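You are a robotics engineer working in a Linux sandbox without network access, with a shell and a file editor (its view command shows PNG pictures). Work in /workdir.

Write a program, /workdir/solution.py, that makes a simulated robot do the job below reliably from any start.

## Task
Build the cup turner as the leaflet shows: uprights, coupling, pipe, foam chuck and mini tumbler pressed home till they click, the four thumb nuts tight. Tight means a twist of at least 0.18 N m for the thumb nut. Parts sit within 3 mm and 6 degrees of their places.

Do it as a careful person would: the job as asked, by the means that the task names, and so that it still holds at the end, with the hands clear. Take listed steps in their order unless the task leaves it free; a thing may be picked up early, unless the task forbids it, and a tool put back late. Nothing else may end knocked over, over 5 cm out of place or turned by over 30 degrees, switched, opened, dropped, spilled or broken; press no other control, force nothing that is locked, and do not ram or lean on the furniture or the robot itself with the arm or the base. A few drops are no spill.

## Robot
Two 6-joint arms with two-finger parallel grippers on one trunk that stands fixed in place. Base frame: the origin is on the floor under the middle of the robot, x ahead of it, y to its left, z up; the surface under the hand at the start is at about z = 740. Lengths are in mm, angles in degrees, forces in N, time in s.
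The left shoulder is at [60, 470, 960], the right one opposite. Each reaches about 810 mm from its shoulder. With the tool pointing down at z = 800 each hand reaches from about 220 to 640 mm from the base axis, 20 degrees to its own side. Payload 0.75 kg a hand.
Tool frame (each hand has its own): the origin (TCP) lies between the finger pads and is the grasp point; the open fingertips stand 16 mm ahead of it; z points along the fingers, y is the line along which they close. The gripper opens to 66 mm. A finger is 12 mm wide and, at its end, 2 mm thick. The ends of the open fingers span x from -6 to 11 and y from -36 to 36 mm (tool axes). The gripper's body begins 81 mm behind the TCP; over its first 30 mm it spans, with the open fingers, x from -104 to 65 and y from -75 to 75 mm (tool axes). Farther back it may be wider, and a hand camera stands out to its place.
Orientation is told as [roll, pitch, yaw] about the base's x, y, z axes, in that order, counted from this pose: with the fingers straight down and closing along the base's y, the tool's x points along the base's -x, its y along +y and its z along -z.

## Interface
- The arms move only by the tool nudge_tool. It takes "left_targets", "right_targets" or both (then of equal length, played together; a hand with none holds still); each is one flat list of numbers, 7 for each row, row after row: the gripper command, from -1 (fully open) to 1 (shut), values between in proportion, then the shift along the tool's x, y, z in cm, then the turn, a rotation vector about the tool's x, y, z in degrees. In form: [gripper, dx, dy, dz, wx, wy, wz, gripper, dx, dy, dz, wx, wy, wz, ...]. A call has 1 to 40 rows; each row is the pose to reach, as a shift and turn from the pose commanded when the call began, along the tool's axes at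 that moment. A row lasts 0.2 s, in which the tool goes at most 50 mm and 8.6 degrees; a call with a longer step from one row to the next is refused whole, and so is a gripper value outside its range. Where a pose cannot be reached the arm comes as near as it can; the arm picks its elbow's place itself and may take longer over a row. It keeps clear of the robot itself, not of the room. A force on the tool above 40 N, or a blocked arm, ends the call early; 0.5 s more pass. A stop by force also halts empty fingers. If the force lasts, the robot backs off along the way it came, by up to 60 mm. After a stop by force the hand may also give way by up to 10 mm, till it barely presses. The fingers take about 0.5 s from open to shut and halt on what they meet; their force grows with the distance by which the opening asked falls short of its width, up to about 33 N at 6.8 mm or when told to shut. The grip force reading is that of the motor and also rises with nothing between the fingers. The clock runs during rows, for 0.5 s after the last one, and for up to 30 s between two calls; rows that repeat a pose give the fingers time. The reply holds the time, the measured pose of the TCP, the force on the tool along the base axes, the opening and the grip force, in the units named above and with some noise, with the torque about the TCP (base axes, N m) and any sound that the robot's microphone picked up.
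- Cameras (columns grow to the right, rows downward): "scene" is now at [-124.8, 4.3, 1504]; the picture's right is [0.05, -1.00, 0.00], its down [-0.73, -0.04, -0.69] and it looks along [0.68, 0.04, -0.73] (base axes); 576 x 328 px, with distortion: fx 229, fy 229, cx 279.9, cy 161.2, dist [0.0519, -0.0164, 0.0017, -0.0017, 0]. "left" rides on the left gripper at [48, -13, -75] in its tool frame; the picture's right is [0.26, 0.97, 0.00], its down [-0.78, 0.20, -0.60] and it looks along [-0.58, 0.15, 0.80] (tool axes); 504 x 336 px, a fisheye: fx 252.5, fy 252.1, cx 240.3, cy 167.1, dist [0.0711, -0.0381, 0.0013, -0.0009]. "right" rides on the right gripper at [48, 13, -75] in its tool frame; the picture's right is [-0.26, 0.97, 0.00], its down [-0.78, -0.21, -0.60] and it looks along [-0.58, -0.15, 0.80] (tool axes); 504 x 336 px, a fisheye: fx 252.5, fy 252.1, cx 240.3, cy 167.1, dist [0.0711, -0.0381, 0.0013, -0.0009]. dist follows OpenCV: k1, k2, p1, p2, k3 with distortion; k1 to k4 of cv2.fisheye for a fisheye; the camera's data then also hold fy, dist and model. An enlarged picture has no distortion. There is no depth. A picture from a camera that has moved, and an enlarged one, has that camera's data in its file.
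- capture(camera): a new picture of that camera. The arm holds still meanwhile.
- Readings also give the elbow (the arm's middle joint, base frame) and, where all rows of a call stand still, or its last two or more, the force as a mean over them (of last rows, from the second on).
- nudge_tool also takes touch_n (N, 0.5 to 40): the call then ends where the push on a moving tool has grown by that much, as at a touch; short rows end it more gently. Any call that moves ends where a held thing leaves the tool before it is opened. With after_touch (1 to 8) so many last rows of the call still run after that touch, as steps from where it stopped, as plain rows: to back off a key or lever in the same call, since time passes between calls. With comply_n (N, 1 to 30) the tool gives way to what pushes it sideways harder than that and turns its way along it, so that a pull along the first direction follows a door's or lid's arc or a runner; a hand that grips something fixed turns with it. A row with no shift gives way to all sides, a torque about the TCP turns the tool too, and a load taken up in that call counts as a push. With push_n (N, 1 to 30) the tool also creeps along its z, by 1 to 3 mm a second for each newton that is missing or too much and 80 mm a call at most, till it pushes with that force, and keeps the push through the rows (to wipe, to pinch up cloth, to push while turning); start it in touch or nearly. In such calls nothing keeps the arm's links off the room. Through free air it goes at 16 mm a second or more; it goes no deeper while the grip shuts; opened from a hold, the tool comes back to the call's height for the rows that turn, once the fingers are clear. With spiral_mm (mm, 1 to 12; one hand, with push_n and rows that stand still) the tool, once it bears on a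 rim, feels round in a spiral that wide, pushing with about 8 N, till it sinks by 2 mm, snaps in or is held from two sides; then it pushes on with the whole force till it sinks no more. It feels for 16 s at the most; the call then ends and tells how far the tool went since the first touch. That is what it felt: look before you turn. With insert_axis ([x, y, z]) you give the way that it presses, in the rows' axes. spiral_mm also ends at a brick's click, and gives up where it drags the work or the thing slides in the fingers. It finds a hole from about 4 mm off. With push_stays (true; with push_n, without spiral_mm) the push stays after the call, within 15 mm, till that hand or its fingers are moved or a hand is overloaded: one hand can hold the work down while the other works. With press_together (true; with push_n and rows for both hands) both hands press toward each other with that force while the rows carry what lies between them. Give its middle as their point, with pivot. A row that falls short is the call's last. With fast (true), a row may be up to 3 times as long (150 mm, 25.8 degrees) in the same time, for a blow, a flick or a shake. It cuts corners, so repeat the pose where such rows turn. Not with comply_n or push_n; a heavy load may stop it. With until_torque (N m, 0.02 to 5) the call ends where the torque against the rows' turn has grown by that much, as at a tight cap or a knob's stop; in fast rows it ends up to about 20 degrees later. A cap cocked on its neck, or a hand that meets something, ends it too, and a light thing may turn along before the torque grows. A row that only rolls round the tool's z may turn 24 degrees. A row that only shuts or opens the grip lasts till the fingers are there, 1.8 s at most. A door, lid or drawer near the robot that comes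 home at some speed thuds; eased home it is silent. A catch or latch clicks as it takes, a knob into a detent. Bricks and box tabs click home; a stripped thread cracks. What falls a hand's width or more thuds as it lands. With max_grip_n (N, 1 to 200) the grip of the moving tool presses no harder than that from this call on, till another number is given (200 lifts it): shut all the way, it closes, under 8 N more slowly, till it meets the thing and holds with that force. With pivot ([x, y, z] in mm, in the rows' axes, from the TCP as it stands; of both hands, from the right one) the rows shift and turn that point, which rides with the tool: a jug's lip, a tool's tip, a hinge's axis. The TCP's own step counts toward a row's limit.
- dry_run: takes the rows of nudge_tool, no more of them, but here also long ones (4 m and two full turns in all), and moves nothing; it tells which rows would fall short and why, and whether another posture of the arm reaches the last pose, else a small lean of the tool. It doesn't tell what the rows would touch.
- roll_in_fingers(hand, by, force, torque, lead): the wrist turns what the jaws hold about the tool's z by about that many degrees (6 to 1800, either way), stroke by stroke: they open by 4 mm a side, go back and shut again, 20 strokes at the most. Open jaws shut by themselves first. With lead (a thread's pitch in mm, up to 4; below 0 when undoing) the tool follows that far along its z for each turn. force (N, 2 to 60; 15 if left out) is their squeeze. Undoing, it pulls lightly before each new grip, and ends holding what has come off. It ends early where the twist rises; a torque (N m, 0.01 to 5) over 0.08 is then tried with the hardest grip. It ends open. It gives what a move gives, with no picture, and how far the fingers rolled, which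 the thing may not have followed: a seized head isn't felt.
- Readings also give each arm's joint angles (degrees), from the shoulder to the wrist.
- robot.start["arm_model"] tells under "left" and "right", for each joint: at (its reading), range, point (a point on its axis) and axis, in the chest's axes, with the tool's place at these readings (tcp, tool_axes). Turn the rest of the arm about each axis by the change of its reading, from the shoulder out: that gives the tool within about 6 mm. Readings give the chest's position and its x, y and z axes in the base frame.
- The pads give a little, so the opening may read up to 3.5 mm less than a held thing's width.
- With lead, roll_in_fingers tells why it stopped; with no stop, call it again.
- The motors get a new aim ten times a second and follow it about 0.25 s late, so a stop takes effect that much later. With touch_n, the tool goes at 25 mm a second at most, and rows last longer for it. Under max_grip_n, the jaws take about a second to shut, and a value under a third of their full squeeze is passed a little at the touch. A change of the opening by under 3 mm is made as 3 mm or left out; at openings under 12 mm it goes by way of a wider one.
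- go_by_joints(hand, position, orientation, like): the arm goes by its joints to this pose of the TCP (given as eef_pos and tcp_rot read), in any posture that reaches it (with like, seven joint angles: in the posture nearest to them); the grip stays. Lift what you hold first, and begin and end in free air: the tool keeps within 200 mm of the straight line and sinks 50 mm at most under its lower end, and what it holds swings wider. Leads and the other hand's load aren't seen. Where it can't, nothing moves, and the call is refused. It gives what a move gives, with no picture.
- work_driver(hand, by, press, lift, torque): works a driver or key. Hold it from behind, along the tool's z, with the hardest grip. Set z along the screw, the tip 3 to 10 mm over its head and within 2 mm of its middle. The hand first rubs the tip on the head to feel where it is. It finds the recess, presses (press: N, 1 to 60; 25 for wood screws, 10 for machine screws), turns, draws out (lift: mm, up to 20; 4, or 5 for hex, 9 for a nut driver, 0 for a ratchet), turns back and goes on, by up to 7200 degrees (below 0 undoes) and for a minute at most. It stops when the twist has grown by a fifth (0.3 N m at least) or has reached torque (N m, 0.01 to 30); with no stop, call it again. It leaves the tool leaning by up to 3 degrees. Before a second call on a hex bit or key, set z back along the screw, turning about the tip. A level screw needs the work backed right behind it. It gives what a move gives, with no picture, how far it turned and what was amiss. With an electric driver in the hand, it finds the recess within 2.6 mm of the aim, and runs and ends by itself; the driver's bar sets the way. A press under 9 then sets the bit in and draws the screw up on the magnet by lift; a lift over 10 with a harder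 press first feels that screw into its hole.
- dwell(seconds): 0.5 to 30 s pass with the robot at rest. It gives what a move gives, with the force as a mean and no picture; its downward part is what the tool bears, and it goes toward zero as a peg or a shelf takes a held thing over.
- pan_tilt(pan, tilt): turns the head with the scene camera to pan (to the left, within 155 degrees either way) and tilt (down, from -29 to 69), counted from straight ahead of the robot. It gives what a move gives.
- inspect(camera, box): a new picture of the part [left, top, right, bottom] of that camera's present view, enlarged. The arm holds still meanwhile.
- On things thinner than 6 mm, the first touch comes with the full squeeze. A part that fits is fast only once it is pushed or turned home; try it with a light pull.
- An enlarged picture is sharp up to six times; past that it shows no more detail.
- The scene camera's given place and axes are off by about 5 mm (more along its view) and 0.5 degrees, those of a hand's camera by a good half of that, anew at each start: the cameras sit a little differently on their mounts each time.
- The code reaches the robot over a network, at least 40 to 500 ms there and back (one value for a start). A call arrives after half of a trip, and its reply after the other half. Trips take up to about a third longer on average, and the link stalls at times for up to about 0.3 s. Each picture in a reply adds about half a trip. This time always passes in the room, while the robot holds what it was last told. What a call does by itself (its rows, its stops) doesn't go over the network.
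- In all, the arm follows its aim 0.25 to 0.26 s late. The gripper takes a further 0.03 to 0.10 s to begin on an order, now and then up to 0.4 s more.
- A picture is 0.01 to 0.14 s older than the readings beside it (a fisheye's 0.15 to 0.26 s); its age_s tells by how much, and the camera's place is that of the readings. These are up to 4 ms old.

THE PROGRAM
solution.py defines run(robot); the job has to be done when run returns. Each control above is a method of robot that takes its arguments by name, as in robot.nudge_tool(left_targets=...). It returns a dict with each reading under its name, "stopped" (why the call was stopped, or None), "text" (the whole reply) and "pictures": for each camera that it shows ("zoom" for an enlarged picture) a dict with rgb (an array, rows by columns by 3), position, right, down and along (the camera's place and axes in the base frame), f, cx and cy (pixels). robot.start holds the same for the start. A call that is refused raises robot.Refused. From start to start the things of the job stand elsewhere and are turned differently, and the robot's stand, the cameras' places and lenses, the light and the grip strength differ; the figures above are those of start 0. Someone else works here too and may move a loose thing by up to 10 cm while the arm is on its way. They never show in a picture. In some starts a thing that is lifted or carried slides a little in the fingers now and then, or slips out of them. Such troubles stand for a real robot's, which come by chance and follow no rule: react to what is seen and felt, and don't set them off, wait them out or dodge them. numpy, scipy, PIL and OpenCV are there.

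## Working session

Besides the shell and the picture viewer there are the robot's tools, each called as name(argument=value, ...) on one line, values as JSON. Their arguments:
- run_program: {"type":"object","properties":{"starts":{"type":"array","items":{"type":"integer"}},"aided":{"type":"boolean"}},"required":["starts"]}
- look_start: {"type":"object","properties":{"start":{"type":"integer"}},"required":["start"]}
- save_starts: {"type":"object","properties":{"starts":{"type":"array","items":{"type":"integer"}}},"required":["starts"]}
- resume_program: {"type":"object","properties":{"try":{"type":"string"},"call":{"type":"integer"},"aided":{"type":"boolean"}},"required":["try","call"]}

Start 0 reads:
t: 0.0
left_eef_pos: [349.3, 56.0, 981.7]
left_tcp_rot: [0.7, 0.6, 0.0]
left_force: [0.4, 0.0, 0.0]
left_wrist_torque: [0.03, 0.01, -0.02]
left_gripper_width: 66.0
left_grip_force: 0.0
left_joint angles: [55.0, 31.7, 0.0, 58.7, 0.1, 90.5, 55.0]
left_elbow: [179.0, 298.9, 1183.9]
right_eef_pos: [354.1, -222.6, 1040.5]
right_tcp_rot: [-0.5, 0.5, 0.1]
right_force: [-0.4, 0.3, -0.2]
right_wrist_torque: [-0.01, 0.01, -0.03]
right_gripper_width: 66.0
right_grip_force: 0.1
right_joint angles: [40.1, 5.3, 0.0, 87.2, -0.1, 88.2, 39.9]
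right_elbow: [127.0, -413.9, 1252.9]
chest position: [-0.0, -0.2, 960.1]
chest axes: [[1.0, 0.0, 0.0], [0.0, 1.0, 0.0], [0.0, 0.0, 1.0]]
head pan, tilt: [3.0, 46.7]
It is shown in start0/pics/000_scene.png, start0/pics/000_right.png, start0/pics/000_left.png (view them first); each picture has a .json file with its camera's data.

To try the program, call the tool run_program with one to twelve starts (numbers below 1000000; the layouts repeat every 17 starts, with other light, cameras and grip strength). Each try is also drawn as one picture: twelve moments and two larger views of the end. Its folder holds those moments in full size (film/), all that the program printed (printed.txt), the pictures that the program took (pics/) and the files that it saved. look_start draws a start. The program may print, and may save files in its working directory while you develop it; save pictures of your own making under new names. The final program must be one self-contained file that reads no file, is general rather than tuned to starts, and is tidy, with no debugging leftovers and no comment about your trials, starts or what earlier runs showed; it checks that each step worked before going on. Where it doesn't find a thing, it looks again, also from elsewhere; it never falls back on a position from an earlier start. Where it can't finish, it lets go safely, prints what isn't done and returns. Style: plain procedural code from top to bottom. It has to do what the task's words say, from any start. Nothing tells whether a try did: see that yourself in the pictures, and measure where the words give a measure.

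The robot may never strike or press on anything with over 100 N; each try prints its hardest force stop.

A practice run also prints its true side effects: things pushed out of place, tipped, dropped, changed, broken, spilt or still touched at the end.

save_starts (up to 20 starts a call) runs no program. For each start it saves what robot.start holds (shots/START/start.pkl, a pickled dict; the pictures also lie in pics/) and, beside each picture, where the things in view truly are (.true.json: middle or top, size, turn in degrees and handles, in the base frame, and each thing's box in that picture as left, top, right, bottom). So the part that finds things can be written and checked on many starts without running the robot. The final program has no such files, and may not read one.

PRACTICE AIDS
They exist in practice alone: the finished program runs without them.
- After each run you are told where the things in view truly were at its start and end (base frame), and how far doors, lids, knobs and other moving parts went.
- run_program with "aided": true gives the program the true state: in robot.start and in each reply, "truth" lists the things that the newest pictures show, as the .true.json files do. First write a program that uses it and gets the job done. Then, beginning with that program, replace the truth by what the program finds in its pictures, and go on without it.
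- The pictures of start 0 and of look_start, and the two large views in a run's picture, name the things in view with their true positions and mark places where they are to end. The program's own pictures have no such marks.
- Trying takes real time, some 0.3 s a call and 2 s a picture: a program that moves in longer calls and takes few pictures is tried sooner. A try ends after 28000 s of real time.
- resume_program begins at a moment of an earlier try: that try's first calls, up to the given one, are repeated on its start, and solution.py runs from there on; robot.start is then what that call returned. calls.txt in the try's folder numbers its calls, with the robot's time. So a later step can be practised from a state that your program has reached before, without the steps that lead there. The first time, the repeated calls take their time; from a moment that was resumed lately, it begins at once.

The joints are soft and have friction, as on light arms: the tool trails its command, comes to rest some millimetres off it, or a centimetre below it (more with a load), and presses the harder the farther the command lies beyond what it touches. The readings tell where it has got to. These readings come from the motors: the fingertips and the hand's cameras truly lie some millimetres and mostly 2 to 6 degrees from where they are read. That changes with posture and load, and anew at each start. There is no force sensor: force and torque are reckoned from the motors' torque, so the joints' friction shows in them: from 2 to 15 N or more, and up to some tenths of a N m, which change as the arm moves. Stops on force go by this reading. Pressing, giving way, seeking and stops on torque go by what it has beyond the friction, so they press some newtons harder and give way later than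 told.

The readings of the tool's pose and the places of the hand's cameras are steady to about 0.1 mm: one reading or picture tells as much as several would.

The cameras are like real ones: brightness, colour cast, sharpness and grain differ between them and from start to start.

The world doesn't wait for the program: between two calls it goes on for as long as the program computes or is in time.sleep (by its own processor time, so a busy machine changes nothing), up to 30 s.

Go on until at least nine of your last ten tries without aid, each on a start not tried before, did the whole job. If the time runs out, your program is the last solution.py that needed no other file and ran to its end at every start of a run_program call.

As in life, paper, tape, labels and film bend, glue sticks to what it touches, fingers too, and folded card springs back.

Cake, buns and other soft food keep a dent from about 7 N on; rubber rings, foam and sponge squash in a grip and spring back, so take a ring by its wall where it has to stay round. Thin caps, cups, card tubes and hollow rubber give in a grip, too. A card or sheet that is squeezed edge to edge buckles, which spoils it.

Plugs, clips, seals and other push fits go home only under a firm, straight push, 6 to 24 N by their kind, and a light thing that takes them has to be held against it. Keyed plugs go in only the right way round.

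```bash
cd /workdir; ls -laR . | head -50; cat start0/pics/*.json; nproc; free -g; python3 -c "import cv2, scipy, numpy; print(cv2.__version__, scipy.__version__, numpy.__version__)"
```

```text
.:
total 16
drwxr-xr-x  4 agent agent 4096 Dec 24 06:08 .
drwxr-xr-x 22 root  root  4096 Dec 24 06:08 ..
drwxr-xr-x  2 agent agent 4096 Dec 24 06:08 pics
drwxr-xr-x  3 agent agent 4096 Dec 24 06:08 start0

./pics:
total 8
drwxr-xr-x 2 agent agent 4096 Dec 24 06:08 .
drwxr-xr-x 4 agent agent 4096 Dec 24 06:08 ..

./start0:
total 12
drwxr-xr-x 3 agent agent 4096 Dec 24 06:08 .
drwxr-xr-x 4 agent agent 4096 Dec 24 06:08 ..
drwxr-xr-x 2 agent agent 4096 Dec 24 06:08 pics

./start0/pics:
total 776
drwxr-xr-x 2 agent agent   4096 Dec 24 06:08 .
drwxr-xr-x 3 agent agent   4096 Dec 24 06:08 ..
-rw-r--r-- 1 agent agent    272 Jan  1  1970 000_left.json
-rw-r--r-- 1 agent agent 280076 Jan  1  1970 000_left.png
-rw-r--r-- 1 agent agent    274 Jan  1  1970 000_right.json
-rw-r--r-- 1 agent agent 242465 Jan  1  1970 000_right.png
-rw-r--r-- 1 agent agent    273 Jan  1  1970 000_scene.json
-rw-r--r-- 1 agent agent 242310 Jan  1  1970 000_scene.png
{"position": [301.0, 41.7, 1056.2], "right": [-0.2539, 0.9671, 0.0154], "down": [0.7831, 0.1962, 0.5902], "along": [0.5677, 0.1619, -0.8072], "f": 252.5, "cx": 240.3, "cy": 167.1, "fy": 252.1, "dist": [0.0711, -0.0381, 0.0013, -0.0009], "model": "fisheye", "age_s": 0.199}{"position": [307.0, -209.3, 1114.9], "right": [0.2551, 0.9669, -0.0106], "down": [0.7815, -0.1997, 0.5911], "along": [0.5694, -0.159, -0.8065], "f": 252.5, "cx": 240.3, "cy": 167.1, "fy": 252.1, "dist": [0.0711, -0.0381, 0.0013, -0.0009], "model": "fisheye", "age_s": 0.22}{"position": [-124.8, 4.3, 1504.0], "right": [0.0521, -0.9986, 0.0], "down": [-0.7271, -0.0379, -0.6855], "along":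 [0.6846, 0.0357, -0.7281], "f": 229.0, "cx": 279.9, "cy": 161.2, "fy": 229.0, "dist": [0.0519, -0.0164, 0.0017, -0.0017, 0], "model": "radial", "age_s": 0.04}2
               total        used        free      shared  buff/cache   available
Mem:               3           0           3           0           0           3
Swap:              0           0           0
4.12.0 1.16.1 2.3.5
```

View /workdir/start0/pics/000_scene.png

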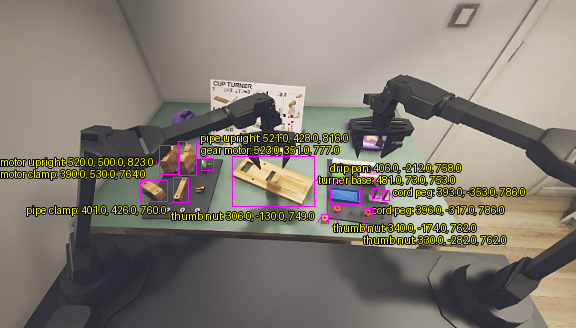

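View /workdir/start0/pics/000_right.png

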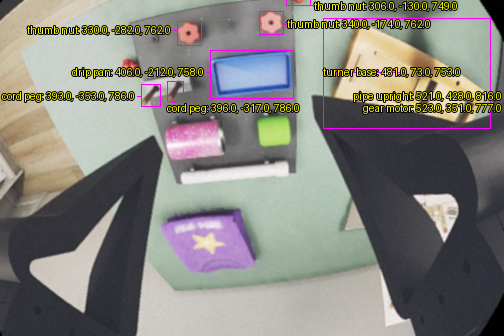

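View /workdir/start0/pics/000_left.png

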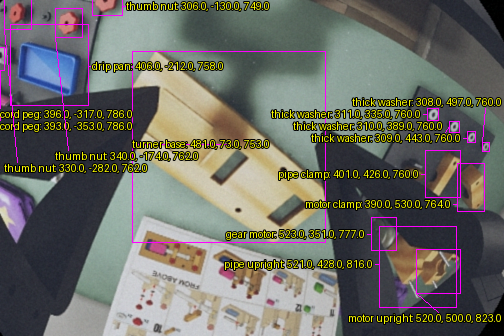

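save_starts(starts=[0,1,2,3,4,5,6,7,8,9,10,11,12,13,14,15,16])

```text
shots/0: start.pkl, pics/000_scene.true.json, pics/000_right.true.json, pics/000_left.true.json
shots/1: start.pkl, pics/000_scene.true.json, pics/000_right.true.json, pics/000_left.true.json
shots/2: start.pkl, pics/000_scene.true.json, pics/000_right.true.json, pics/000_left.true.json
shots/3: start.pkl, pics/000_scene.true.json, pics/000_right.true.json, pics/000_left.true.json
shots/4: start.pkl, pics/000_scene.true.json, pics/000_right.true.json, pics/000_left.true.json
shots/5: start.pkl, pics/000_scene.true.json, pics/000_right.true.json, pics/000_left.true.json
shots/6: start.pkl, pics/000_scene.true.json, pics/000_right.true.json, pics/000_left.true.json
shots/7: start.pkl, pics/000_scene.true.json, pics/000_right.true.json, pics/000_left.true.json
shots/8: start.pkl, pics/000_scene.true.json, pics/000_right.true.json, pics/000_left.true.json
shots/9: start.pkl, pics/000_scene.true.json, pics/000_right.true.json, pics/000_left.true.json
shots/10: start.pkl, pics/000_scene.true.json, pics/000_right.true.json, pics/000_left.true.json
shots/11: start.pkl, pics/000_scene.true.json, pics/000_right.true.json, pics/000_left.true.json
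shots/12: start.pkl, pics/000_scene.true.json, pics/000_right.true.json, pics/000_left.true.json
shots/13: start.pkl, pics/000_scene.true.json, pics/000_right.true.json, pics/000_left.true.json
shots/14: start.pkl, pics/000_scene.true.json, pics/000_right.true.json, pics/000_left.true.json
shots/15: start.pkl, pics/000_scene.true.json, pics/000_right.true.json, pics/000_left.true.json
shots/16: start.pkl, pics/000_scene.true.json, pics/000_right.true.json, pics/000_left.true.json
```

```bash
cd /workdir; ls shots/0 shots/0/pics; python3 -c "
import json,pickle
d=json.load(open('shots/0/pics/000_scene.true.json'))
print(type(d))
for t in (d if isinstance(d,list) else d.items()): print(t)
s=pickle.load(open('shots/0/start.pkl','rb'))
for k,v in s.items():
    if k!='pictures': print(k,':',v)
print(s['pictures']['scene'].keys())
"
```

```text
shots/0:
pics
start.pkl

shots/0/pics:
000_left.json
000_left.png
000_left.true.json
000_right.json
000_right.png
000_right.true.json
000_scene.json
000_scene.png
000_scene.true.json
<class 'dict'>
('time_s', 0.0)
('things', [{'name': 'turner base', 'centre': [481.0, 73.0, 753.0], 'size': [320.0, 130.0, 26.0], 'yaw': -114.0, 'tilt': 0, 'foot_top_z': [740.0, 766.0], 'box': [232, 156, 314, 206]}, {'name': 'motor clamp', 'centre': [390.0, 530.0, 764.0], 'size': [32.0, 100.0, 36.0], 'yaw': -31.0, 'tilt': 7, 'foot_top_z': [740.0, 788.0], 'box': [140, 180, 167, 201]}, {'name': 'thick washer', 'centre': [308.0, 497.0, 760.0], 'size': [17.0, 16.0, 3.0], 'yaw': 91.0, 'tilt': 0, 'foot_top_z': [759.0, 762.0]}, {'name': 'thick washer', 'centre': [309.0, 443.0, 760.0], 'size': [17.0, 16.0, 3.0], 'yaw': 91.0, 'tilt': 0, 'foot_top_z': [759.0, 762.0]}, {'name': 'pipe clamp', 'centre': [401.0, 426.0, 760.0], 'size': [20.0, 100.0, 22.0], 'yaw': -89.0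, 'tilt': 0, 'foot_top_z': [749.0, 771.0], 'box': [173, 177, 188, 202]}, {'name': 'thick washer', 'centre': [310.0, 389.0, 760.0], 'size': [17.0, 16.0, 3.0], 'yaw': 91.0, 'tilt': 0, 'foot_top_z': [759.0, 762.0]}, {'name': 'thick washer', 'centre': [311.0, 335.0, 760.0], 'size': [17.0, 16.0, 3.0], 'yaw': 91.0, 'tilt': 0, 'foot_top_z': [759.0, 762.0]}, {'name': 'gear motor', 'centre': [523.0, 351.0, 777.0], 'size': [50.0, 50.0, 42.0], 'yaw': -180.0, 'tilt': 90, 'foot_top_z': [752.0, 802.0], 'box': [201, 158, 213, 170]}, {'name': 'drip pan', 'centre': [406.0, -212.0, 758.0], 'size': [110.0, 56.0, 18.0], 'yaw': -95.0, 'tilt': 0, 'foot_top_z': [749.0, 767.0], 'box': [330, 187, 360, 204]}, {'name': 'cord peg', 'centre': [396.0, -317.0, 786.0], 'size': [8.0, 8.0, 70.0], 'yaw': 85.0, 'tilt': 0, 'foot_top_z': [751.0, 821.0], 'box': [372, 188, 379, 198]}, {'name': 'cord peg', 'centre': [393.0, -353.0, 786.0], 'size': [8.0, 8.0, 70.0], 'yaw': 85.0, 'tilt': 0, 'foot_top_z': [751.0, 821.0], 'box': [382, 190, 389, 200]}, {'name': 'motor upright', 'centre': [520.0, 500.0, 823.0], 'size': [32.0, 100.0, 149.0], 'yaw': -89.0, 'tilt': 0, 'foot_top_z': [749.0, 898.0], 'box': [159, 145, 179, 174]}, {'name': 'thumb nut', 'centre': [340.0, -174.0, 762.0], 'size': [27.0, 31.0, 16.0], 'yaw': 85.0, 'tilt': 0, 'foot_top_z': [754.0, 770.0], 'box': [333, 205, 341, 213]}, {'name': 'thumb nut', 'centre': [306.0, -130.0, 749.0], 'size': [27.0, 31.0, 16.0], 'yaw': 86.0, 'tilt': 11, 'foot_top_z': [738.0, 761.0], 'box': [321, 214, 328, 223]}, {'name': 'pipe upright', 'centre': [521.0, 428.0, 816.0], 'size': [20.0, 100.0, 135.0], 'yaw': -89.0, 'tilt': 0, 'foot_top_z': [749.0, 884.0], 'box': [178, 141, 196, 175]}, {'name': 'thumb nut', 'centre': [330.0, -282.0, 762.0], 'size': [27.0, 31.0, 16.0], 'yaw': 85.0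, 'tilt': 0, 'foot_top_z': [754.0, 770.0], 'box': [363, 208, 372, 217]}])
stopped : None
text : t: 0.0
left_eef_pos: [349.3, 56.0, 981.7]
left_tcp_rot: [0.7, 0.6, 0.0]
left_force: [0.4, 0.0, 0.0]
left_wrist_torque: [0.03, 0.01, -0.02]
left_gripper_width: 66.0
left_grip_force: 0.0
left_joint angles: [55.0, 31.7, 0.0, 58.7, 0.1, 90.5, 55.0]
left_elbow: [179.0, 298.9, 1183.9]
right_eef_pos: [354.1, -222.6, 1040.5]
right_tcp_rot: [-0.5, 0.5, 0.1]
right_force: [-0.4, 0.3, -0.2]
right_wrist_torque: [-0.01, 0.01, -0.03]
right_gripper_width: 66.0
right_grip_force: 0.1
right_joint angles: [40.1, 5.3, 0.0, 87.2, -0.1, 88.2, 39.9]
right_elbow: [127.0, -413.9, 1252.9]
chest position: [-0.0, -0.2, 960.1]
chest axes: [[1.0, 0.0, 0.0], [0.0, 1.0, 0.0], [0.0, 0.0, 1.0]]
head pan, tilt: [3.0, 46.7]
t : 0.0
left_eef_pos : [349.3, 56.0, 981.7]
left_tcp_rot : [0.7, 0.6, 0.0]
left_force : [0.4, 0.0, 0.0]
left_wrist_torque : [0.03, 0.01, -0.02]
left_gripper_width : 66.0
left_grip_force : 0.0
left_joint angles : [55.0, 31.7, 0.0, 58.7, 0.1, 90.5, 55.0]
left_elbow : [179.0, 298.9, 1183.9]
right_eef_pos : [354.1, -222.6, 1040.5]
right_tcp_rot : [-0.5, 0.5, 0.1]
right_force : [-0.4, 0.3, -0.2]
right_wrist_torque : [-0.01, 0.01, -0.03]
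right_gripper_width : 66.0
right_grip_force : 0.1
right_joint angles : [40.1, 5.3, 0.0, 87.2, -0.1, 88.2, 39.9]
right_elbow : [127.0, -413.9, 1252.9]
chest position : [-0.0, -0.2, 960.1]
chest axes : [[1.0, 0.0, 0.0], [0.0, 1.0, 0.0], [0.0, 0.0, 1.0]]
head pan, tilt : [3.0, 46.7]
arm_model : {'left': {'at': [55.03, 31.73, 0.0, 58.75, 0.1, 90.49, 54.96], 'range': [[-175.0, 175.0], [-104.0, 70.0], [0.0, 0.0], [2.0, 178.0], [-175.0, 175.0], [-105.0, 126.0], [-175.0, 175.0]], 'point': [[60.0, 470.0, -48.1], [60.0, 470.0, 0.0], [60.0, 470.0, 0.0], [179.5, 299.2, 223.8], [294.1, 135.3, 222.2], [351.4, 53.4, 221.4], [350.2, 54.7, 116.6]], 'axis': [[0.0, 0.0, -1.0], [0.8195, 0.5731, 0.0], [0.0, 0.0, 0.0], [0.8195, 0.5731, 0.0], [-0.5731, 0.8194, 0.0083], [0.8194, 0.5732, -0.0017], [0.011, -0.0128, 0.9999]], 'slides': [False, False, False, False, False, False, False], 'tcp': [349.3, 55.9, 21.6], 'tool_axes': [[-0.9999, 0.0004, 0.0102], [0.0006, 0.9999, 0.0128], [-0.0102, 0.0128, -0.9999]]}, 'right': {'at': [40.07, 5.32, 0.0, 87.16, -0.05, 88.22, 39.91], 'range': [[-175.0, 175.0], [-104.0, 70.0], [0.0, 0.0], [2.0, 178.0], [-175.0, 175.0], [-105.0, 126.0], [-175.0, 175.0]], 'point': [[60.0, -470.0, -48.0], [60.0, -470.0, 0.0], [60.0, -470.0, 0.0], [126.7, -413.9, 293.2], [279.6, -285.3, 284.5], [356.0, -221.0, 280.2], [355.1, -221.9, 175.5]], 'axis': [[0.0, 0.0, 1.0], [-0.6437, 0.7653, 0.0], [0.0, 0.0, 0.0], [-0.6437, 0.7653, 0.0], [0.7646, 0.6431, -0.0433], [-0.6437, 0.7653, -0.0009], [-0.0088, -0.0087, -0.9999]], 'slides': [False, False, False, False, False, False, False], 'tcp': [354.3, -222.7, 80.5], 'tool_axes': [[-1.0, -0.002, 0.008], [-0.0021, 1.0, -0.0086], [-0.008, -0.0087, -0.9999]]}}
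dict_keys(['position', 'right', 'down', 'along', 'f', 'cx', 'cy', 'fy', 'dist', 'model', 'age_s', 'rgb'])
```

```bash
cd /workdir; python3 -c "
import json,pickle
for s in [0,1,2]:
  seen=set()
  print('start',s)
  for c in ['scene','left','right']:
    d=json.load(open(f'shots/{s}/pics/000_{c}.true.json'))
    for t in d['things']:
        k=(t['name'],tuple(t['centre']))
        if k in seen: continue
        seen.add(k); print('  ',t['name'],t['centre'],t['size'],t['yaw'],t['tilt'],{a:b for a,b in t.items() if a not in('name','centre','size','yaw','tilt','box','foot_top_z')})
"
python3 -c "
import pickle,cv2,numpy as np
ims=[pickle.load(open(f'shots/{s}/start.pkl','rb'))['pictures']['scene']['rgb'][60:260,80:480] for s in range(16)]
m=np.vstack([np.hstack(ims[i*4:i*4+4]) for i in range(4)])
cv2.imwrite('/tmp/m.png',m[:,:,::-1])
"
```

```text
start 0
   turner base [481.0, 73.0, 753.0] [320.0, 130.0, 26.0] -114.0 0 {}
   motor clamp [390.0, 530.0, 764.0] [32.0, 100.0, 36.0] -31.0 7 {}
   thick washer [308.0, 497.0, 760.0] [17.0, 16.0, 3.0] 91.0 0 {}
   thick washer [309.0, 443.0, 760.0] [17.0, 16.0, 3.0] 91.0 0 {}
   pipe clamp [401.0, 426.0, 760.0] [20.0, 100.0, 22.0] -89.0 0 {}
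   thick washer [310.0, 389.0, 760.0] [17.0, 16.0, 3.0] 91.0 0 {}
   thick washer [311.0, 335.0, 760.0] [17.0, 16.0, 3.0] 91.0 0 {}
   gear motor [523.0, 351.0, 777.0] [50.0, 50.0, 42.0] -180.0 90 {}
   drip pan [406.0, -212.0, 758.0] [110.0, 56.0, 18.0] -95.0 0 {}
   cord peg [396.0, -317.0, 786.0] [8.0, 8.0, 70.0] 85.0 0 {}
   cord peg [393.0, -353.0, 786.0] [8.0, 8.0, 70.0] 85.0 0 {}
   motor upright [520.0, 500.0, 823.0] [32.0, 100.0, 149.0] -89.0 0 {}
   thumb nut [340.0, -174.0, 762.0] [27.0, 31.0, 16.0] 85.0 0 {}
   thumb nut [306.0, -130.0, 749.0] [27.0, 31.0, 16.0] 86.0 11 {}
   pipe upright [521.0, 428.0, 816.0] [20.0, 100.0, 135.0] -89.0 0 {}
   thumb nut [330.0, -282.0, 762.0] [27.0, 31.0, 16.0] 85.0 0 {}
start 1
   turner base [459.0, 58.0, 753.0] [320.0, 130.0, 26.0] 15.0 0 {}
   motor clamp [415.0, 490.0, 767.0] [32.0, 100.0, 36.0] -90.0 0 {}
   thick washer [323.0, 491.0, 760.0] [17.0, 16.0, 3.0] 90.0 0 {}
   thick washer [323.0, 437.0, 760.0] [17.0, 16.0, 3.0] 90.0 0 {}
   pipe clamp [415.0, 418.0, 760.0] [20.0, 100.0, 22.0] -90.0 0 {}
   thick washer [323.0, 383.0, 760.0] [17.0, 16.0, 3.0] 90.0 0 {}
   thick washer [323.0, 329.0, 760.0] [17.0, 16.0, 3.0] 90.0 0 {}
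   gear motor [535.0, 341.0, 777.0] [50.0, 50.0, 42.0] 179.0 90 {}
   drip pan [387.0, -209.0, 758.0] [110.0, 56.0, 18.0] -87.0 0 {}
   cord peg [393.0, -315.0, 786.0] [8.0, 8.0, 70.0] 93.0 0 {}
   cord peg [396.0, -351.0, 786.0] [8.0, 8.0, 70.0] 93.0 0 {}
   motor upright [535.0, 490.0, 823.0] [32.0, 100.0, 149.0] -90.0 0 {}
   thumb nut [309.0, -161.0, 757.0] [27.0, 31.0, 16.0] 130.0 0 {}
   thumb nut [307.0, -220.0, 757.0] [27.0, 31.0, 16.0] -91.0 0 {}
   pipe upright [535.0, 418.0, 816.0] [20.0, 100.0, 135.0] -90.0 0 {}
   thumb nut [322.0, -290.0, 762.0] [27.0, 31.0, 16.0] 93.0 0 {}
start 2
   turner base [455.0, 74.0, 753.0] [320.0, 130.0, 26.0] 14.0 0 {}
   motor clamp [393.0, 483.0, 767.0] [32.0, 100.0, 36.0] -86.0 0 {}
   thick washer [302.0, 478.0, 760.0] [17.0, 16.0, 3.0] 94.0 0 {}
   thick washer [305.0, 424.0, 760.0] [17.0, 16.0, 3.0] 94.0 0 {}
   pipe clamp [398.0, 412.0, 760.0] [20.0, 100.0, 22.0] -86.0 0 {}
   thick washer [309.0, 370.0, 760.0] [17.0, 16.0, 3.0] 94.0 0 {}
   thick washer [313.0, 316.0, 760.0] [17.0, 16.0, 3.0] 94.0 0 {}
   gear motor [524.0, 343.0, 777.0] [50.0, 50.0, 42.0] -177.0 90 {}
   drip pan [397.0, -200.0, 758.0] [110.0, 56.0, 18.0] -90.0 0 {}
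   cord peg [397.0, -306.0, 786.0] [8.0, 8.0, 70.0] 90.0 0 {}
   cord peg [397.0, -342.0, 786.0] [8.0, 8.0, 70.0] 90.0 0 {}
   motor upright [513.0, 492.0, 823.0] [32.0, 100.0, 149.0] -86.0 0 {}
   thumb nut [327.0, -169.0, 762.0] [27.0, 31.0, 16.0] 90.0 0 {}
   thumb nut [335.0, -234.0, 759.0] [27.0, 31.0, 16.0] -80.0 27 {}
   pipe upright [518.0, 420.0, 816.0] [20.0, 100.0, 135.0] -86.0 0 {}
   thumb nut [327.0, -277.0, 762.0] [27.0, 31.0, 16.0] 90.0 0 {}
```

View /tmp/m.png

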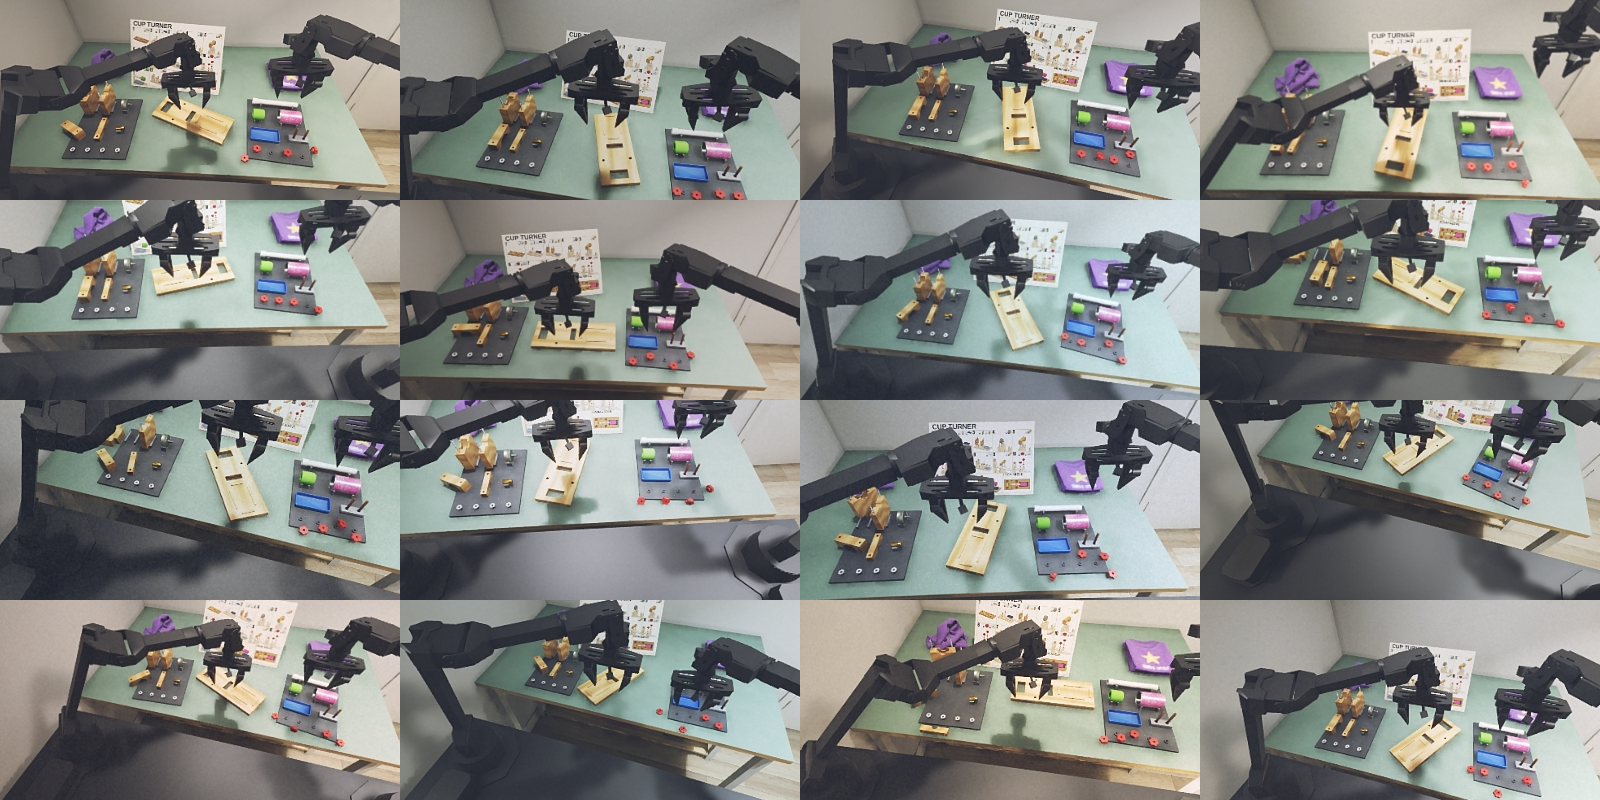

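```bash
cd /workdir; cat > solution.py <<'E'
import numpy as np, os, sys, pickle
def run(robot):
    print(os.getcwd(), os.listdir('.'), sys.version)
    print([a for a in dir(robot) if not a.startswith('_')])
    print(robot.start.keys())
    for t in robot.start.get('truth',[]): print(t)
    r=robot.go_by_joints(hand='left',position=[250,400,1080],orientation=[0,0,0])
    print(r['text'])
    r=robot.go_by_joints(hand='right',position=[250,-400,1080],orientation=[0,0,0])
    r=robot.pan_tilt(pan=3,tilt=42)
    print(r['text'],r.keys())
    r=robot.capture(camera='scene')
    print(r['text'],r.keys())
    r=robot.inspect(camera='scene',box=[200,85,320,165])
    print(r['text'],{k:v for k,v in r['pictures']['zoom'].items() if k!='rgb'}, r['pictures']['zoom']['rgb'].shape)
    r=robot.inspect(camera='scene',box=[120,150,240,250])
    r=robot.inspect(camera='scene',box=[220,160,340,240])
    r=robot.inspect(camera='scene',box=[310,160,430,250])
    for t in r.get('truth',[]): print(t)
E
```

```text
(no output)
```

run_program(starts=[0], aided=true)

```text
start 0: the program ran to its end; ended at 10 s after 8 calls; force stops 0; side effects: none; picture: runs/002_start0/film.png
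truly, at the start (base frame, mm): turner base middle [481.0, 73.0, 753.0], turned -114.0 degrees; motor clamp middle [390.0, 530.0, 764.0], turned -31.0 degrees; thick washer middle [308.0, 497.0, 760.0], turned 91.0 degrees; thick washer middle [309.0, 443.0, 760.0], turned 91.0 degrees; pipe clamp middle [401.0, 426.0, 760.0], turned -89.0 degrees; thick washer middle [310.0, 389.0, 760.0], turned 91.0 degrees; thick washer middle [311.0, 335.0, 760.0], turned 91.0 degrees; gear motor middle [523.0, 351.0, 777.0], turned -180.0 degrees; drip pan middle [406.0, -212.0, 758.0], turned -95.0 degrees; cord peg middle [396.0, -317.0, 786.0], turned 85.0 degrees; cord peg middle [393.0, -353.0, 786.0], turned 85.0 degrees; motor upright middle [520.0, 500.0, 823.0], turned -89.0 degrees; thumb nut middle [340.0, -174.0, 762.0], turned 85.0 degrees; thumb nut middle [306.0, -130.0, 749.0], turned 86.0 degrees; pipe upright middle [521.0, 428.0, 816.0], turned -89.0 degrees; thumb nut middle [330.0, -282.0, 762.0], turned 85.0 degrees
truly, at the end (base frame, mm): turner base middle [481.0, 73.0, 753.0], turned -114.0 degrees; motor clamp middle [390.0, 530.0, 764.0], turned -31.0 degrees; thick washer middle [308.0, 497.0, 760.0], turned 91.0 degrees; thick washer middle [309.0, 443.0, 760.0], turned 91.0 degrees; pipe clamp middle [401.0, 426.0, 760.0], turned -89.0 degrees; thick washer middle [310.0, 389.0, 760.0], turned 91.0 degrees; thick washer middle [311.0, 335.0, 760.0], turned 91.0 degrees; gear motor middle [523.0, 351.0, 777.0], turned -180.0 degrees; drip pan middle [406.0, -212.0, 758.0], turned -95.0 degrees; cord peg middle [396.0, -317.0, 786.0], turned 85.0 degrees; cord peg middle [393.0, -353.0, 786.0], turned 85.0 degrees; motor upright middle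 [520.0, 500.0, 823.0], turned -89.0 degrees; thumb nut middle [340.0, -174.0, 762.0], turned 85.0 degrees; thumb nut middle [306.0, -130.0, 749.0], turned 86.0 degrees; pipe upright middle [521.0, 428.0, 816.0], turned -89.0 degrees; thumb nut middle [330.0, -282.0, 762.0], turned 85.0 degrees
cx and cy of its own {'position': array([-120.9,    4.5, 1511. ]), 'right': array([ 0.0521, -0.9986,  0.    ]), 'down': array([-0.6686, -0.0349, -0.7428]), 'along': array([ 0.7418,  0.0387, -0.6695]), 'f': 938.5, 'cx': 368.2, 'cy': 310.9, 'age_s': 0.019} (326, 576, 3)
{'name': 'turner base', 'centre': [481.0, 73.0, 753.0], 'size': [320.0, 130.0, 26.0], 'yaw': -114.0, 'tilt': 0, 'foot_top_z': [740.0, 766.0]}
{'name': 'motor clamp', 'centre': [390.0, 530.0, 764.0], 'size': [32.0, 100.0, 36.0], 'yaw': -31.0, 'tilt': 7, 'foot_top_z': [740.0, 788.0]}
{'name': 'thick washer', 'centre': [308.0, 497.0, 760.0], 'size': [17.0, 16.0, 3.0], 'yaw': 91.0, 'tilt': 0, 'foot_top_z': [759.0, 762.0]}
{'name': 'thick washer', 'centre': [309.0, 443.0, 760.0], 'size': [17.0, 16.0, 3.0], 'yaw': 91.0, 'tilt': 0, 'foot_top_z': [759.0, 762.0]}
{'name': 'pipe clamp', 'centre': [401.0, 426.0, 760.0], 'size': [20.0, 100.0, 22.0], 'yaw': -89.0, 'tilt': 0, 'foot_top_z': [749.0, 771.0]}
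{'name': 'thick washer', 'centre': [310.0, 389.0, 760.0], 'size': [17.0, 16.0, 3.0], 'yaw': 91.0, 'tilt': 0, 'foot_top_z': [759.0, 762.0]}
{'name': 'thick washer', 'centre': [311.0, 335.0, 760.0], 'size': [17.0, 16.0, 3.0], 'yaw': 91.0, 'tilt': 0, 'foot_top_z': [759.0, 762.0]}
{'name': 'gear motor', 'centre': [523.0, 351.0, 777.0], 'size': [50.0, 50.0, 42.0], 'yaw': -180.0, 'tilt': 90, 'foot_top_z': [752.0, 802.0]}
{'name': 'drip pan', 'centre': [406.0, -212.0, 758.0], 'size': [110.0, 56.0, 18.0], 'yaw': -95.0, 'tilt': 0, 'foot_top_z': [749.0, 767.0]}
{'name': 'cord peg', 'centre': [396.0, -317.0, 786.0], 'size': [8.0, 8.0, 70.0], 'yaw': 85.0, 'tilt': 0, 'foot_top_z': [751.0, 821.0]}
{'name': 'cord peg', 'centre': [393.0, -353.0, 786.0], 'size': [8.0, 8.0, 70.0], 'yaw': 85.0, 'tilt': 0, 'foot_top_z': [751.0, 821.0]}
{'name': 'motor upright', 'centre': [520.0, 500.0, 823.0], 'size': [32.0, 100.0, 149.0], 'yaw': -89.0, 'tilt': 0, 'foot_top_z': [749.0, 898.0]}
{'name': 'thumb nut', 'centre': [340.0, -174.0, 762.0], 'size': [27.0, 31.0, 16.0], 'yaw': 85.0, 'tilt': 0, 'foot_top_z': [754.0, 770.0]}
{'name': 'thumb nut', 'centre': [306.0, -130.0, 749.0], 'size': [27.0, 31.0, 16.0], 'yaw': 86.0, 'tilt': 11, 'foot_top_z': [738.0, 761.0]}
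{'name': 'pipe upright', 'centre': [521.0, 428.0, 816.0], 'size': [20.0, 100.0, 135.0], 'yaw': -89.0, 'tilt': 0, 'foot_top_z': [749.0, 884.0]}
{'name': 'thumb nut', 'centre': [330.0, -282.0, 762.0], 'size': [27.0, 31.0, 16.0], 'yaw': 85.0, 'tilt': 0, 'foot_top_z': [754.0, 770.0]}
```

```bash
cd /workdir; ls -R runs; cut -c1-400 runs/002_start0/printed.txt | grep -v "^{'name" | head -90; cat runs/002_start0/calls.txt
```

```text
runs:
002_start0

runs/002_start0:
calls.txt
film
film.png
pics
printed.txt
solution.py

runs/002_start0/film:
00_0s.png
01_0s.png
02_6s.png
03_6s.png
04_6s.png
05_6s.png
06_6s.png
07_6s.png
08_6s.png
09_6s.png
10_10s.png
11_10s.png

runs/002_start0/pics:
000_left.json
000_left.png
000_right.json
000_right.png
000_scene.json
000_scene.png
005_scene.json
005_scene.png
006_zoom.json
006_zoom.png
007_zoom.json
007_zoom.png
008_zoom.json
008_zoom.png
009_zoom.json
009_zoom.png
/workdir/runs/002_start0 ['.link', 'solution.py', 'printed.txt', 'pics'] 3.13.15 (main, Aug  5 2026, 12:25:43) [GCC 15.3.0]
['Refused', 'start']
dict_keys(['stopped', 'text', 't', 'left_eef_pos', 'left_tcp_rot', 'left_force', 'left_wrist_torque', 'left_gripper_width', 'left_grip_force', 'left_joint angles', 'left_elbow', 'right_eef_pos', 'right_tcp_rot', 'right_force', 'right_wrist_torque', 'right_gripper_width', 'right_grip_force', 'right_joint angles', 'right_elbow', 'chest position', 'chest axes', 'head pan, tilt', 'truth', 'pictures', 
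t: 2.2
left_eef_pos: [253.1, 398.3, 1077.2]
left_tcp_rot: [0.3, 0.5, 0.2]
left_force: [3.3, -2.4, 2.8]
left_wrist_torque: [-0.03, -0.18, 0.01]
left_gripper_width: 66.0
left_grip_force: 0.0
left_joint angles: [20.4, -28.5, 0.0, 113.8, -0.1, 95.4, 20.5]
left_elbow: [-25.0, 502.0, 1252.1]
right_eef_pos: [354.2, -222.8, 1040.4]
right_tcp_rot: [-0.6, 0.4, 0.1]
right_force: [1.5, -0.5, 0.7]
right_wrist_torque: [0.03, 0.03, -0.04]
right_gripper_width: 66.0
right_grip_force: 0.1
right_joint angles: [40.1, 5.3, 0.0, 87.2, -0.2, 88.2, 39.9]
right_elbow: [127.0, -413.9, 1252.9]
chest position: [-0.0, -0.2, 960.1]
chest axes: [[1.0, 0.0001, 0.0], [-0.0001, 1.0, 0.0], [0.0, 0.0, 1.0]]
head pan, tilt: [3.0, 46.7]
t: 5.6
left_eef_pos: [252.3, 399.1, 1076.4]
left_tcp_rot: [0.3, 0.6, 0.2]
left_force: [2.4, -1.0, 1.9]
left_wrist_torque: [-0.02, -0.11, 0.01]
left_gripper_width: 66.0
left_grip_force: 0.0
left_joint angles: [20.3, -28.6, 0.0, 114.0, -0.1, 95.4, 20.5]
left_elbow: [-25.9, 502.1, 1252.1]
right_eef_pos: [252.8, -399.1, 1076.2]
right_tcp_rot: [-0.5, 0.9, 0.1]
right_force: [2.6, 1.3, 1.6]
right_wrist_torque: [-0.05, -0.12, 0.0]
right_gripper_width: 66.0
right_grip_force: 0.0
right_joint angles: [20.3, -28.4, 0.0, 113.9, -0.1, 95.6, 20.2]
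right_elbow: [-24.9, -500.8, 1252.0]
chest position: [-0.0, -0.2, 960.1]
chest axes: [[1.0, 0.0, 0.0], [0.0, 1.0, 0.0], [0.0, 0.0, 1.0]]
head pan, tilt: [3.0, 42.0] dict_keys(['stopped', 'text', 't', 'left_eef_pos', 'left_tcp_rot', 'left_force', 'left_wrist_torque', 'left_gripper_width', 'left_grip_force', 'left_joint angles', 'left_elbow', 'right_eef_pos', 'right_tcp_rot', 'right_force', 'right_wrist_torque', 'right_gripper_width', 'right_grip_force', 'right_joint angles', 'right_elbow', 'chest position', 'chest axes', 'head pan, 
taken dict_keys(['stopped', 'text', 'taken', 'truth', 'pictures'])
4.10 times; it has an f, cx and cy of its own {'position': array([-120.9,    4.5, 1511. ]), 'right': array([ 0.0521, -0.9986,  0.    ]), 'down': array([-0.6686, -0.0349, -0.7428]), 'along': array([ 0.7418,  0.0387, -0.6695]), 'f': 938.5, 'cx': 368.2, 'cy': 310.9, 'age_s': 0.019} (326, 576, 3)
1 2.2 s go_by_joints
2 4.1 s go_by_joints
3 5.6 s pan_tilt
4 6.1 s capture
5 7.0 s inspect
6 7.7 s inspect
7 8.5 s inspect
8 9.4 s inspect
```

```bash
cd /workdir; mkdir -p tools; cat > tools/mont.py <<'E'
import sys,cv2,numpy as np
# mont.py out cols scale files...
out,cols,sc=sys.argv[1],int(sys.argv[2]),float(sys.argv[3])
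ims=[cv2.imread(f) for f in sys.argv[4:]]
ims=[cv2.resize(i,None,fx=sc,fy=sc,interpolation=cv2.INTER_CUBIC if sc>1 else cv2.INTER_AREA) for i in ims]
for i,f in zip(ims,sys.argv[4:]): cv2.putText(i,f.split('/')[-1][:-4],(3,12),0,0.4,(0,255,255),1)
h=max(i.shape[0] for i in ims);w=max(i.shape[1] for i in ims)
rows=(len(ims)+cols-1)//cols
m=np.zeros((rows*h,cols*w,3),np.uint8)
for k,i in enumerate(ims): m[k//cols*h:k//cols*h+i.shape[0],k%cols*w:k%cols*w+i.shape[1]]=i
cv2.imwrite(out,m)
E
python3 tools/mont.py /tmp/m.png 2 1.4 runs/002_start0/pics/00[6-9]_zoom.png
```

```text
(no output)
```

View /tmp/m.png

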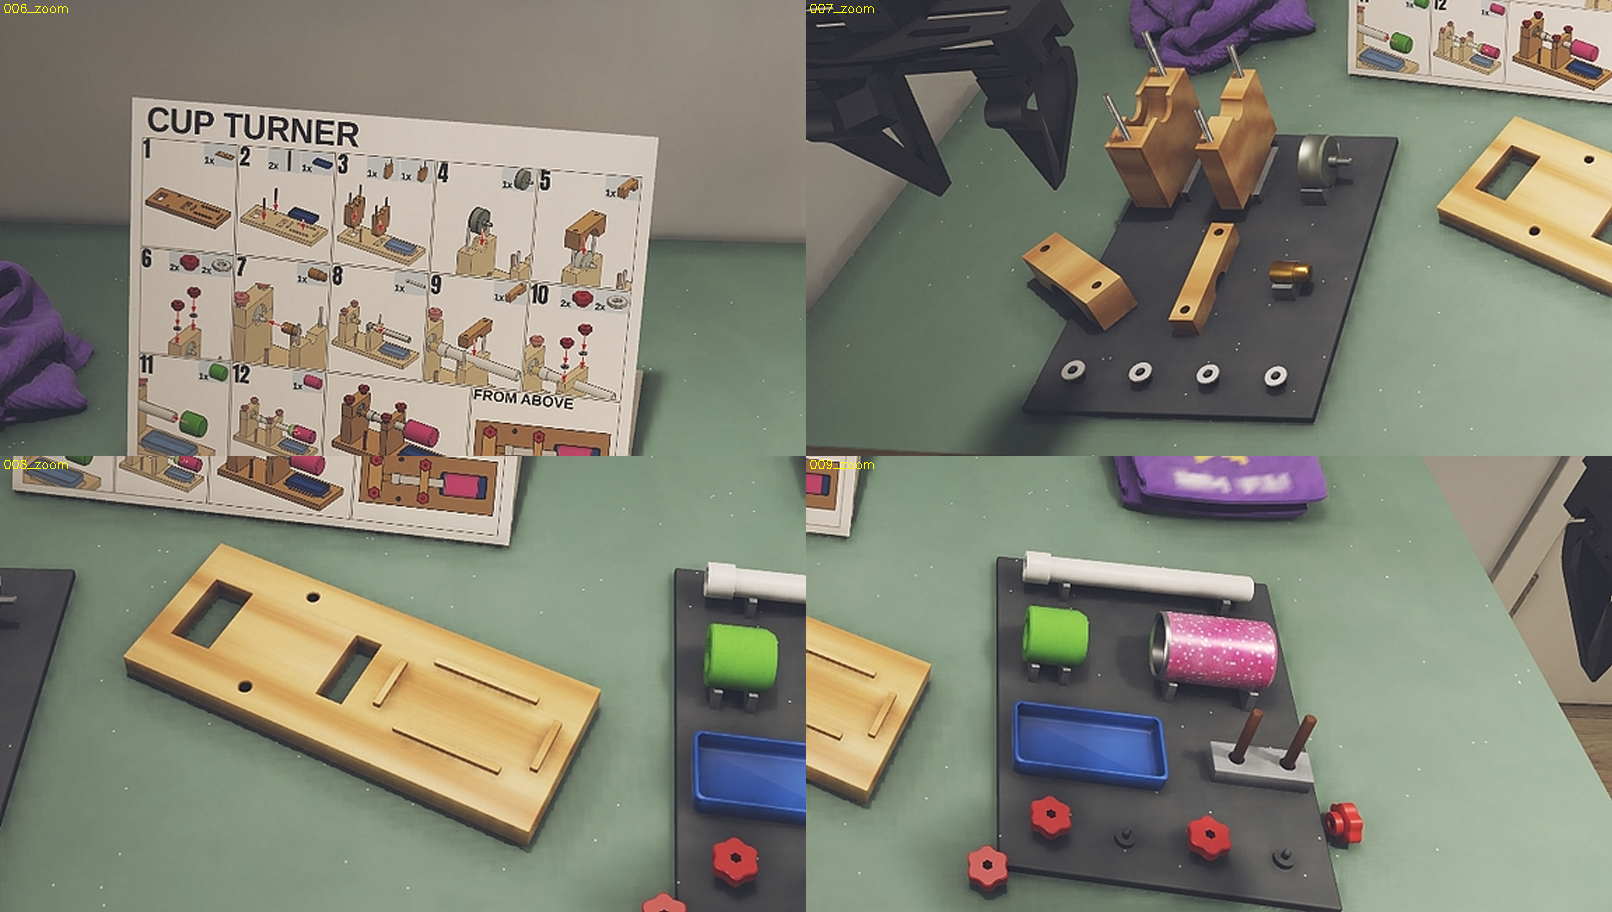

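View /workdir/runs/002_start0/film.png

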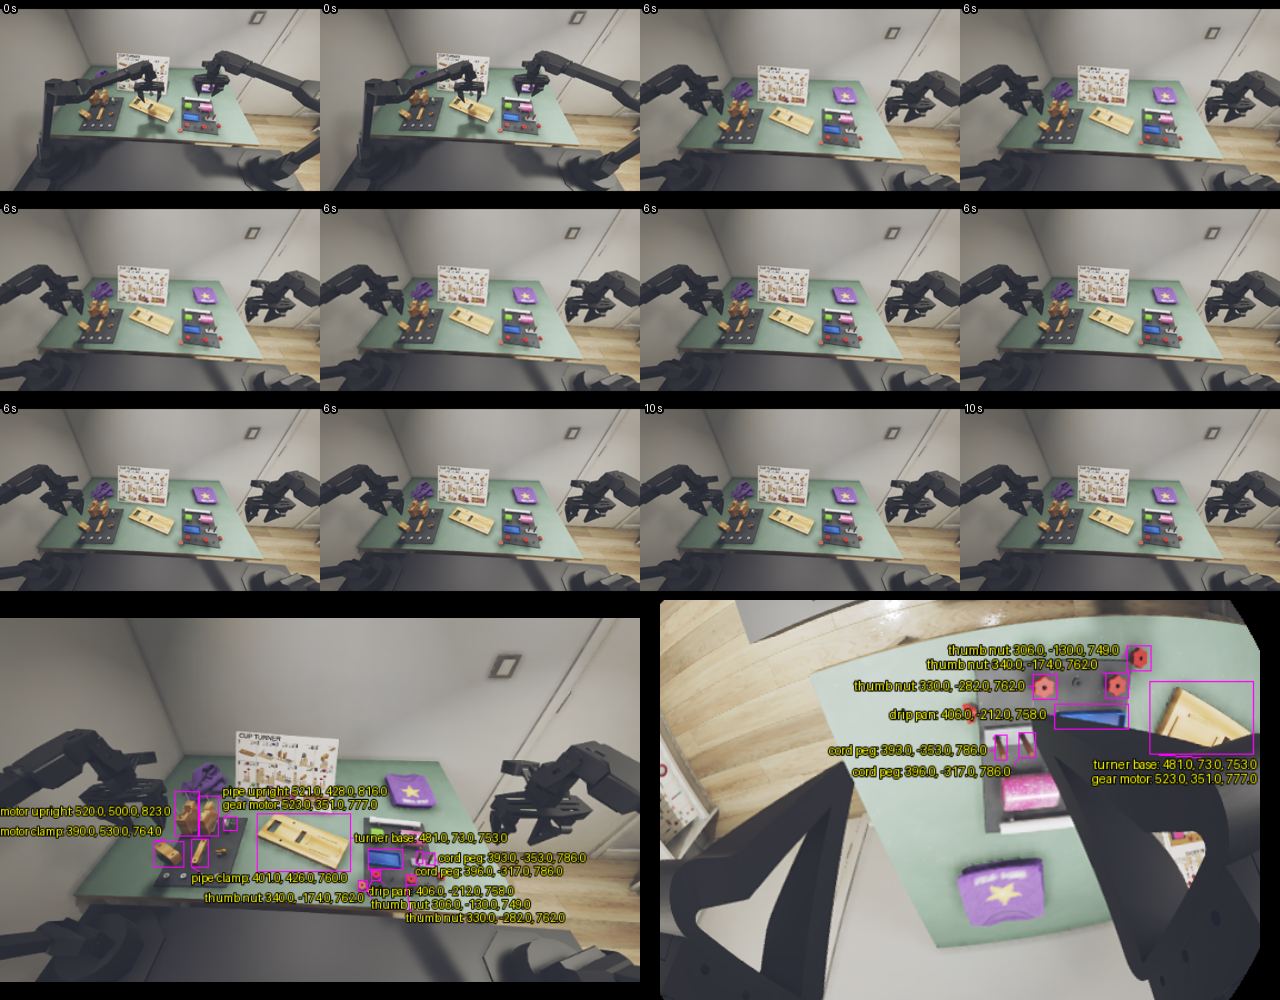

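```bash
cd /workdir; cat > lib0.py <<'E'
import numpy as np, cv2, pickle, time
from scipy.spatial.transform import Rotation as Rot
R0=np.diag([-1.,1,-1])
def rpy(r,p,y): return Rot.from_euler('xyz',[r,p,y],degrees=True).as_matrix()@R0
def to_rpy(R): return Rot.from_matrix(R@R0).as_euler('xyz',degrees=True)
def T_(R,p):
    T=np.eye(4);T[:3,:3]=R;T[:3,3]=p;return T
def pose(r,h): return T_(rpy(*r[h+'_tcp_rot']),r[h+'_eef_pos'])
def brief(r,h):
    return f"t{r['t']} {h} p{r[h+'_eef_pos']} r{r[h+'_tcp_rot']} F{r[h+'_force']} w{r[h+'_gripper_width']} g{r[h+'_grip_force']} q{r[h+'_joint angles']} stop={r['stopped']}"
E
cat > solution.py <<'E'
import sys; sys.path.insert(0,'/workdir')
from lib0 import *
def run(robot):
    r=robot.go_by_joints(hand='left',position=[250,400,1080],orientation=[0,0,0])
    r=robot.go_by_joints(hand='right',position=[250,-400,1080],orientation=[0,0,0])
    r=robot.pan_tilt(pan=3,tilt=42)
    for b in ([218,100,258,140],[258,100,298,140],[218,135,258,175],[258,135,298,175]):
        r=robot.inspect(camera='scene',box=b)
    r=robot.go_by_joints(hand='left',position=[540,90,900],orientation=[0,-40,0])
    print(brief(r,'left'))
    r=robot.capture(camera='left')
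    for b in ([100,40,250,140],[250,40,400,140],[100,130,250,230],[250,130,400,230]):
        r=robot.inspect(camera='left',box=b)
    r=robot.nudge_tool(left_targets=[-1,0,0,0,0,0,0])
    print(r['text'],r.keys(),r['pictures'].keys())
E
```

```text
(no output)
```

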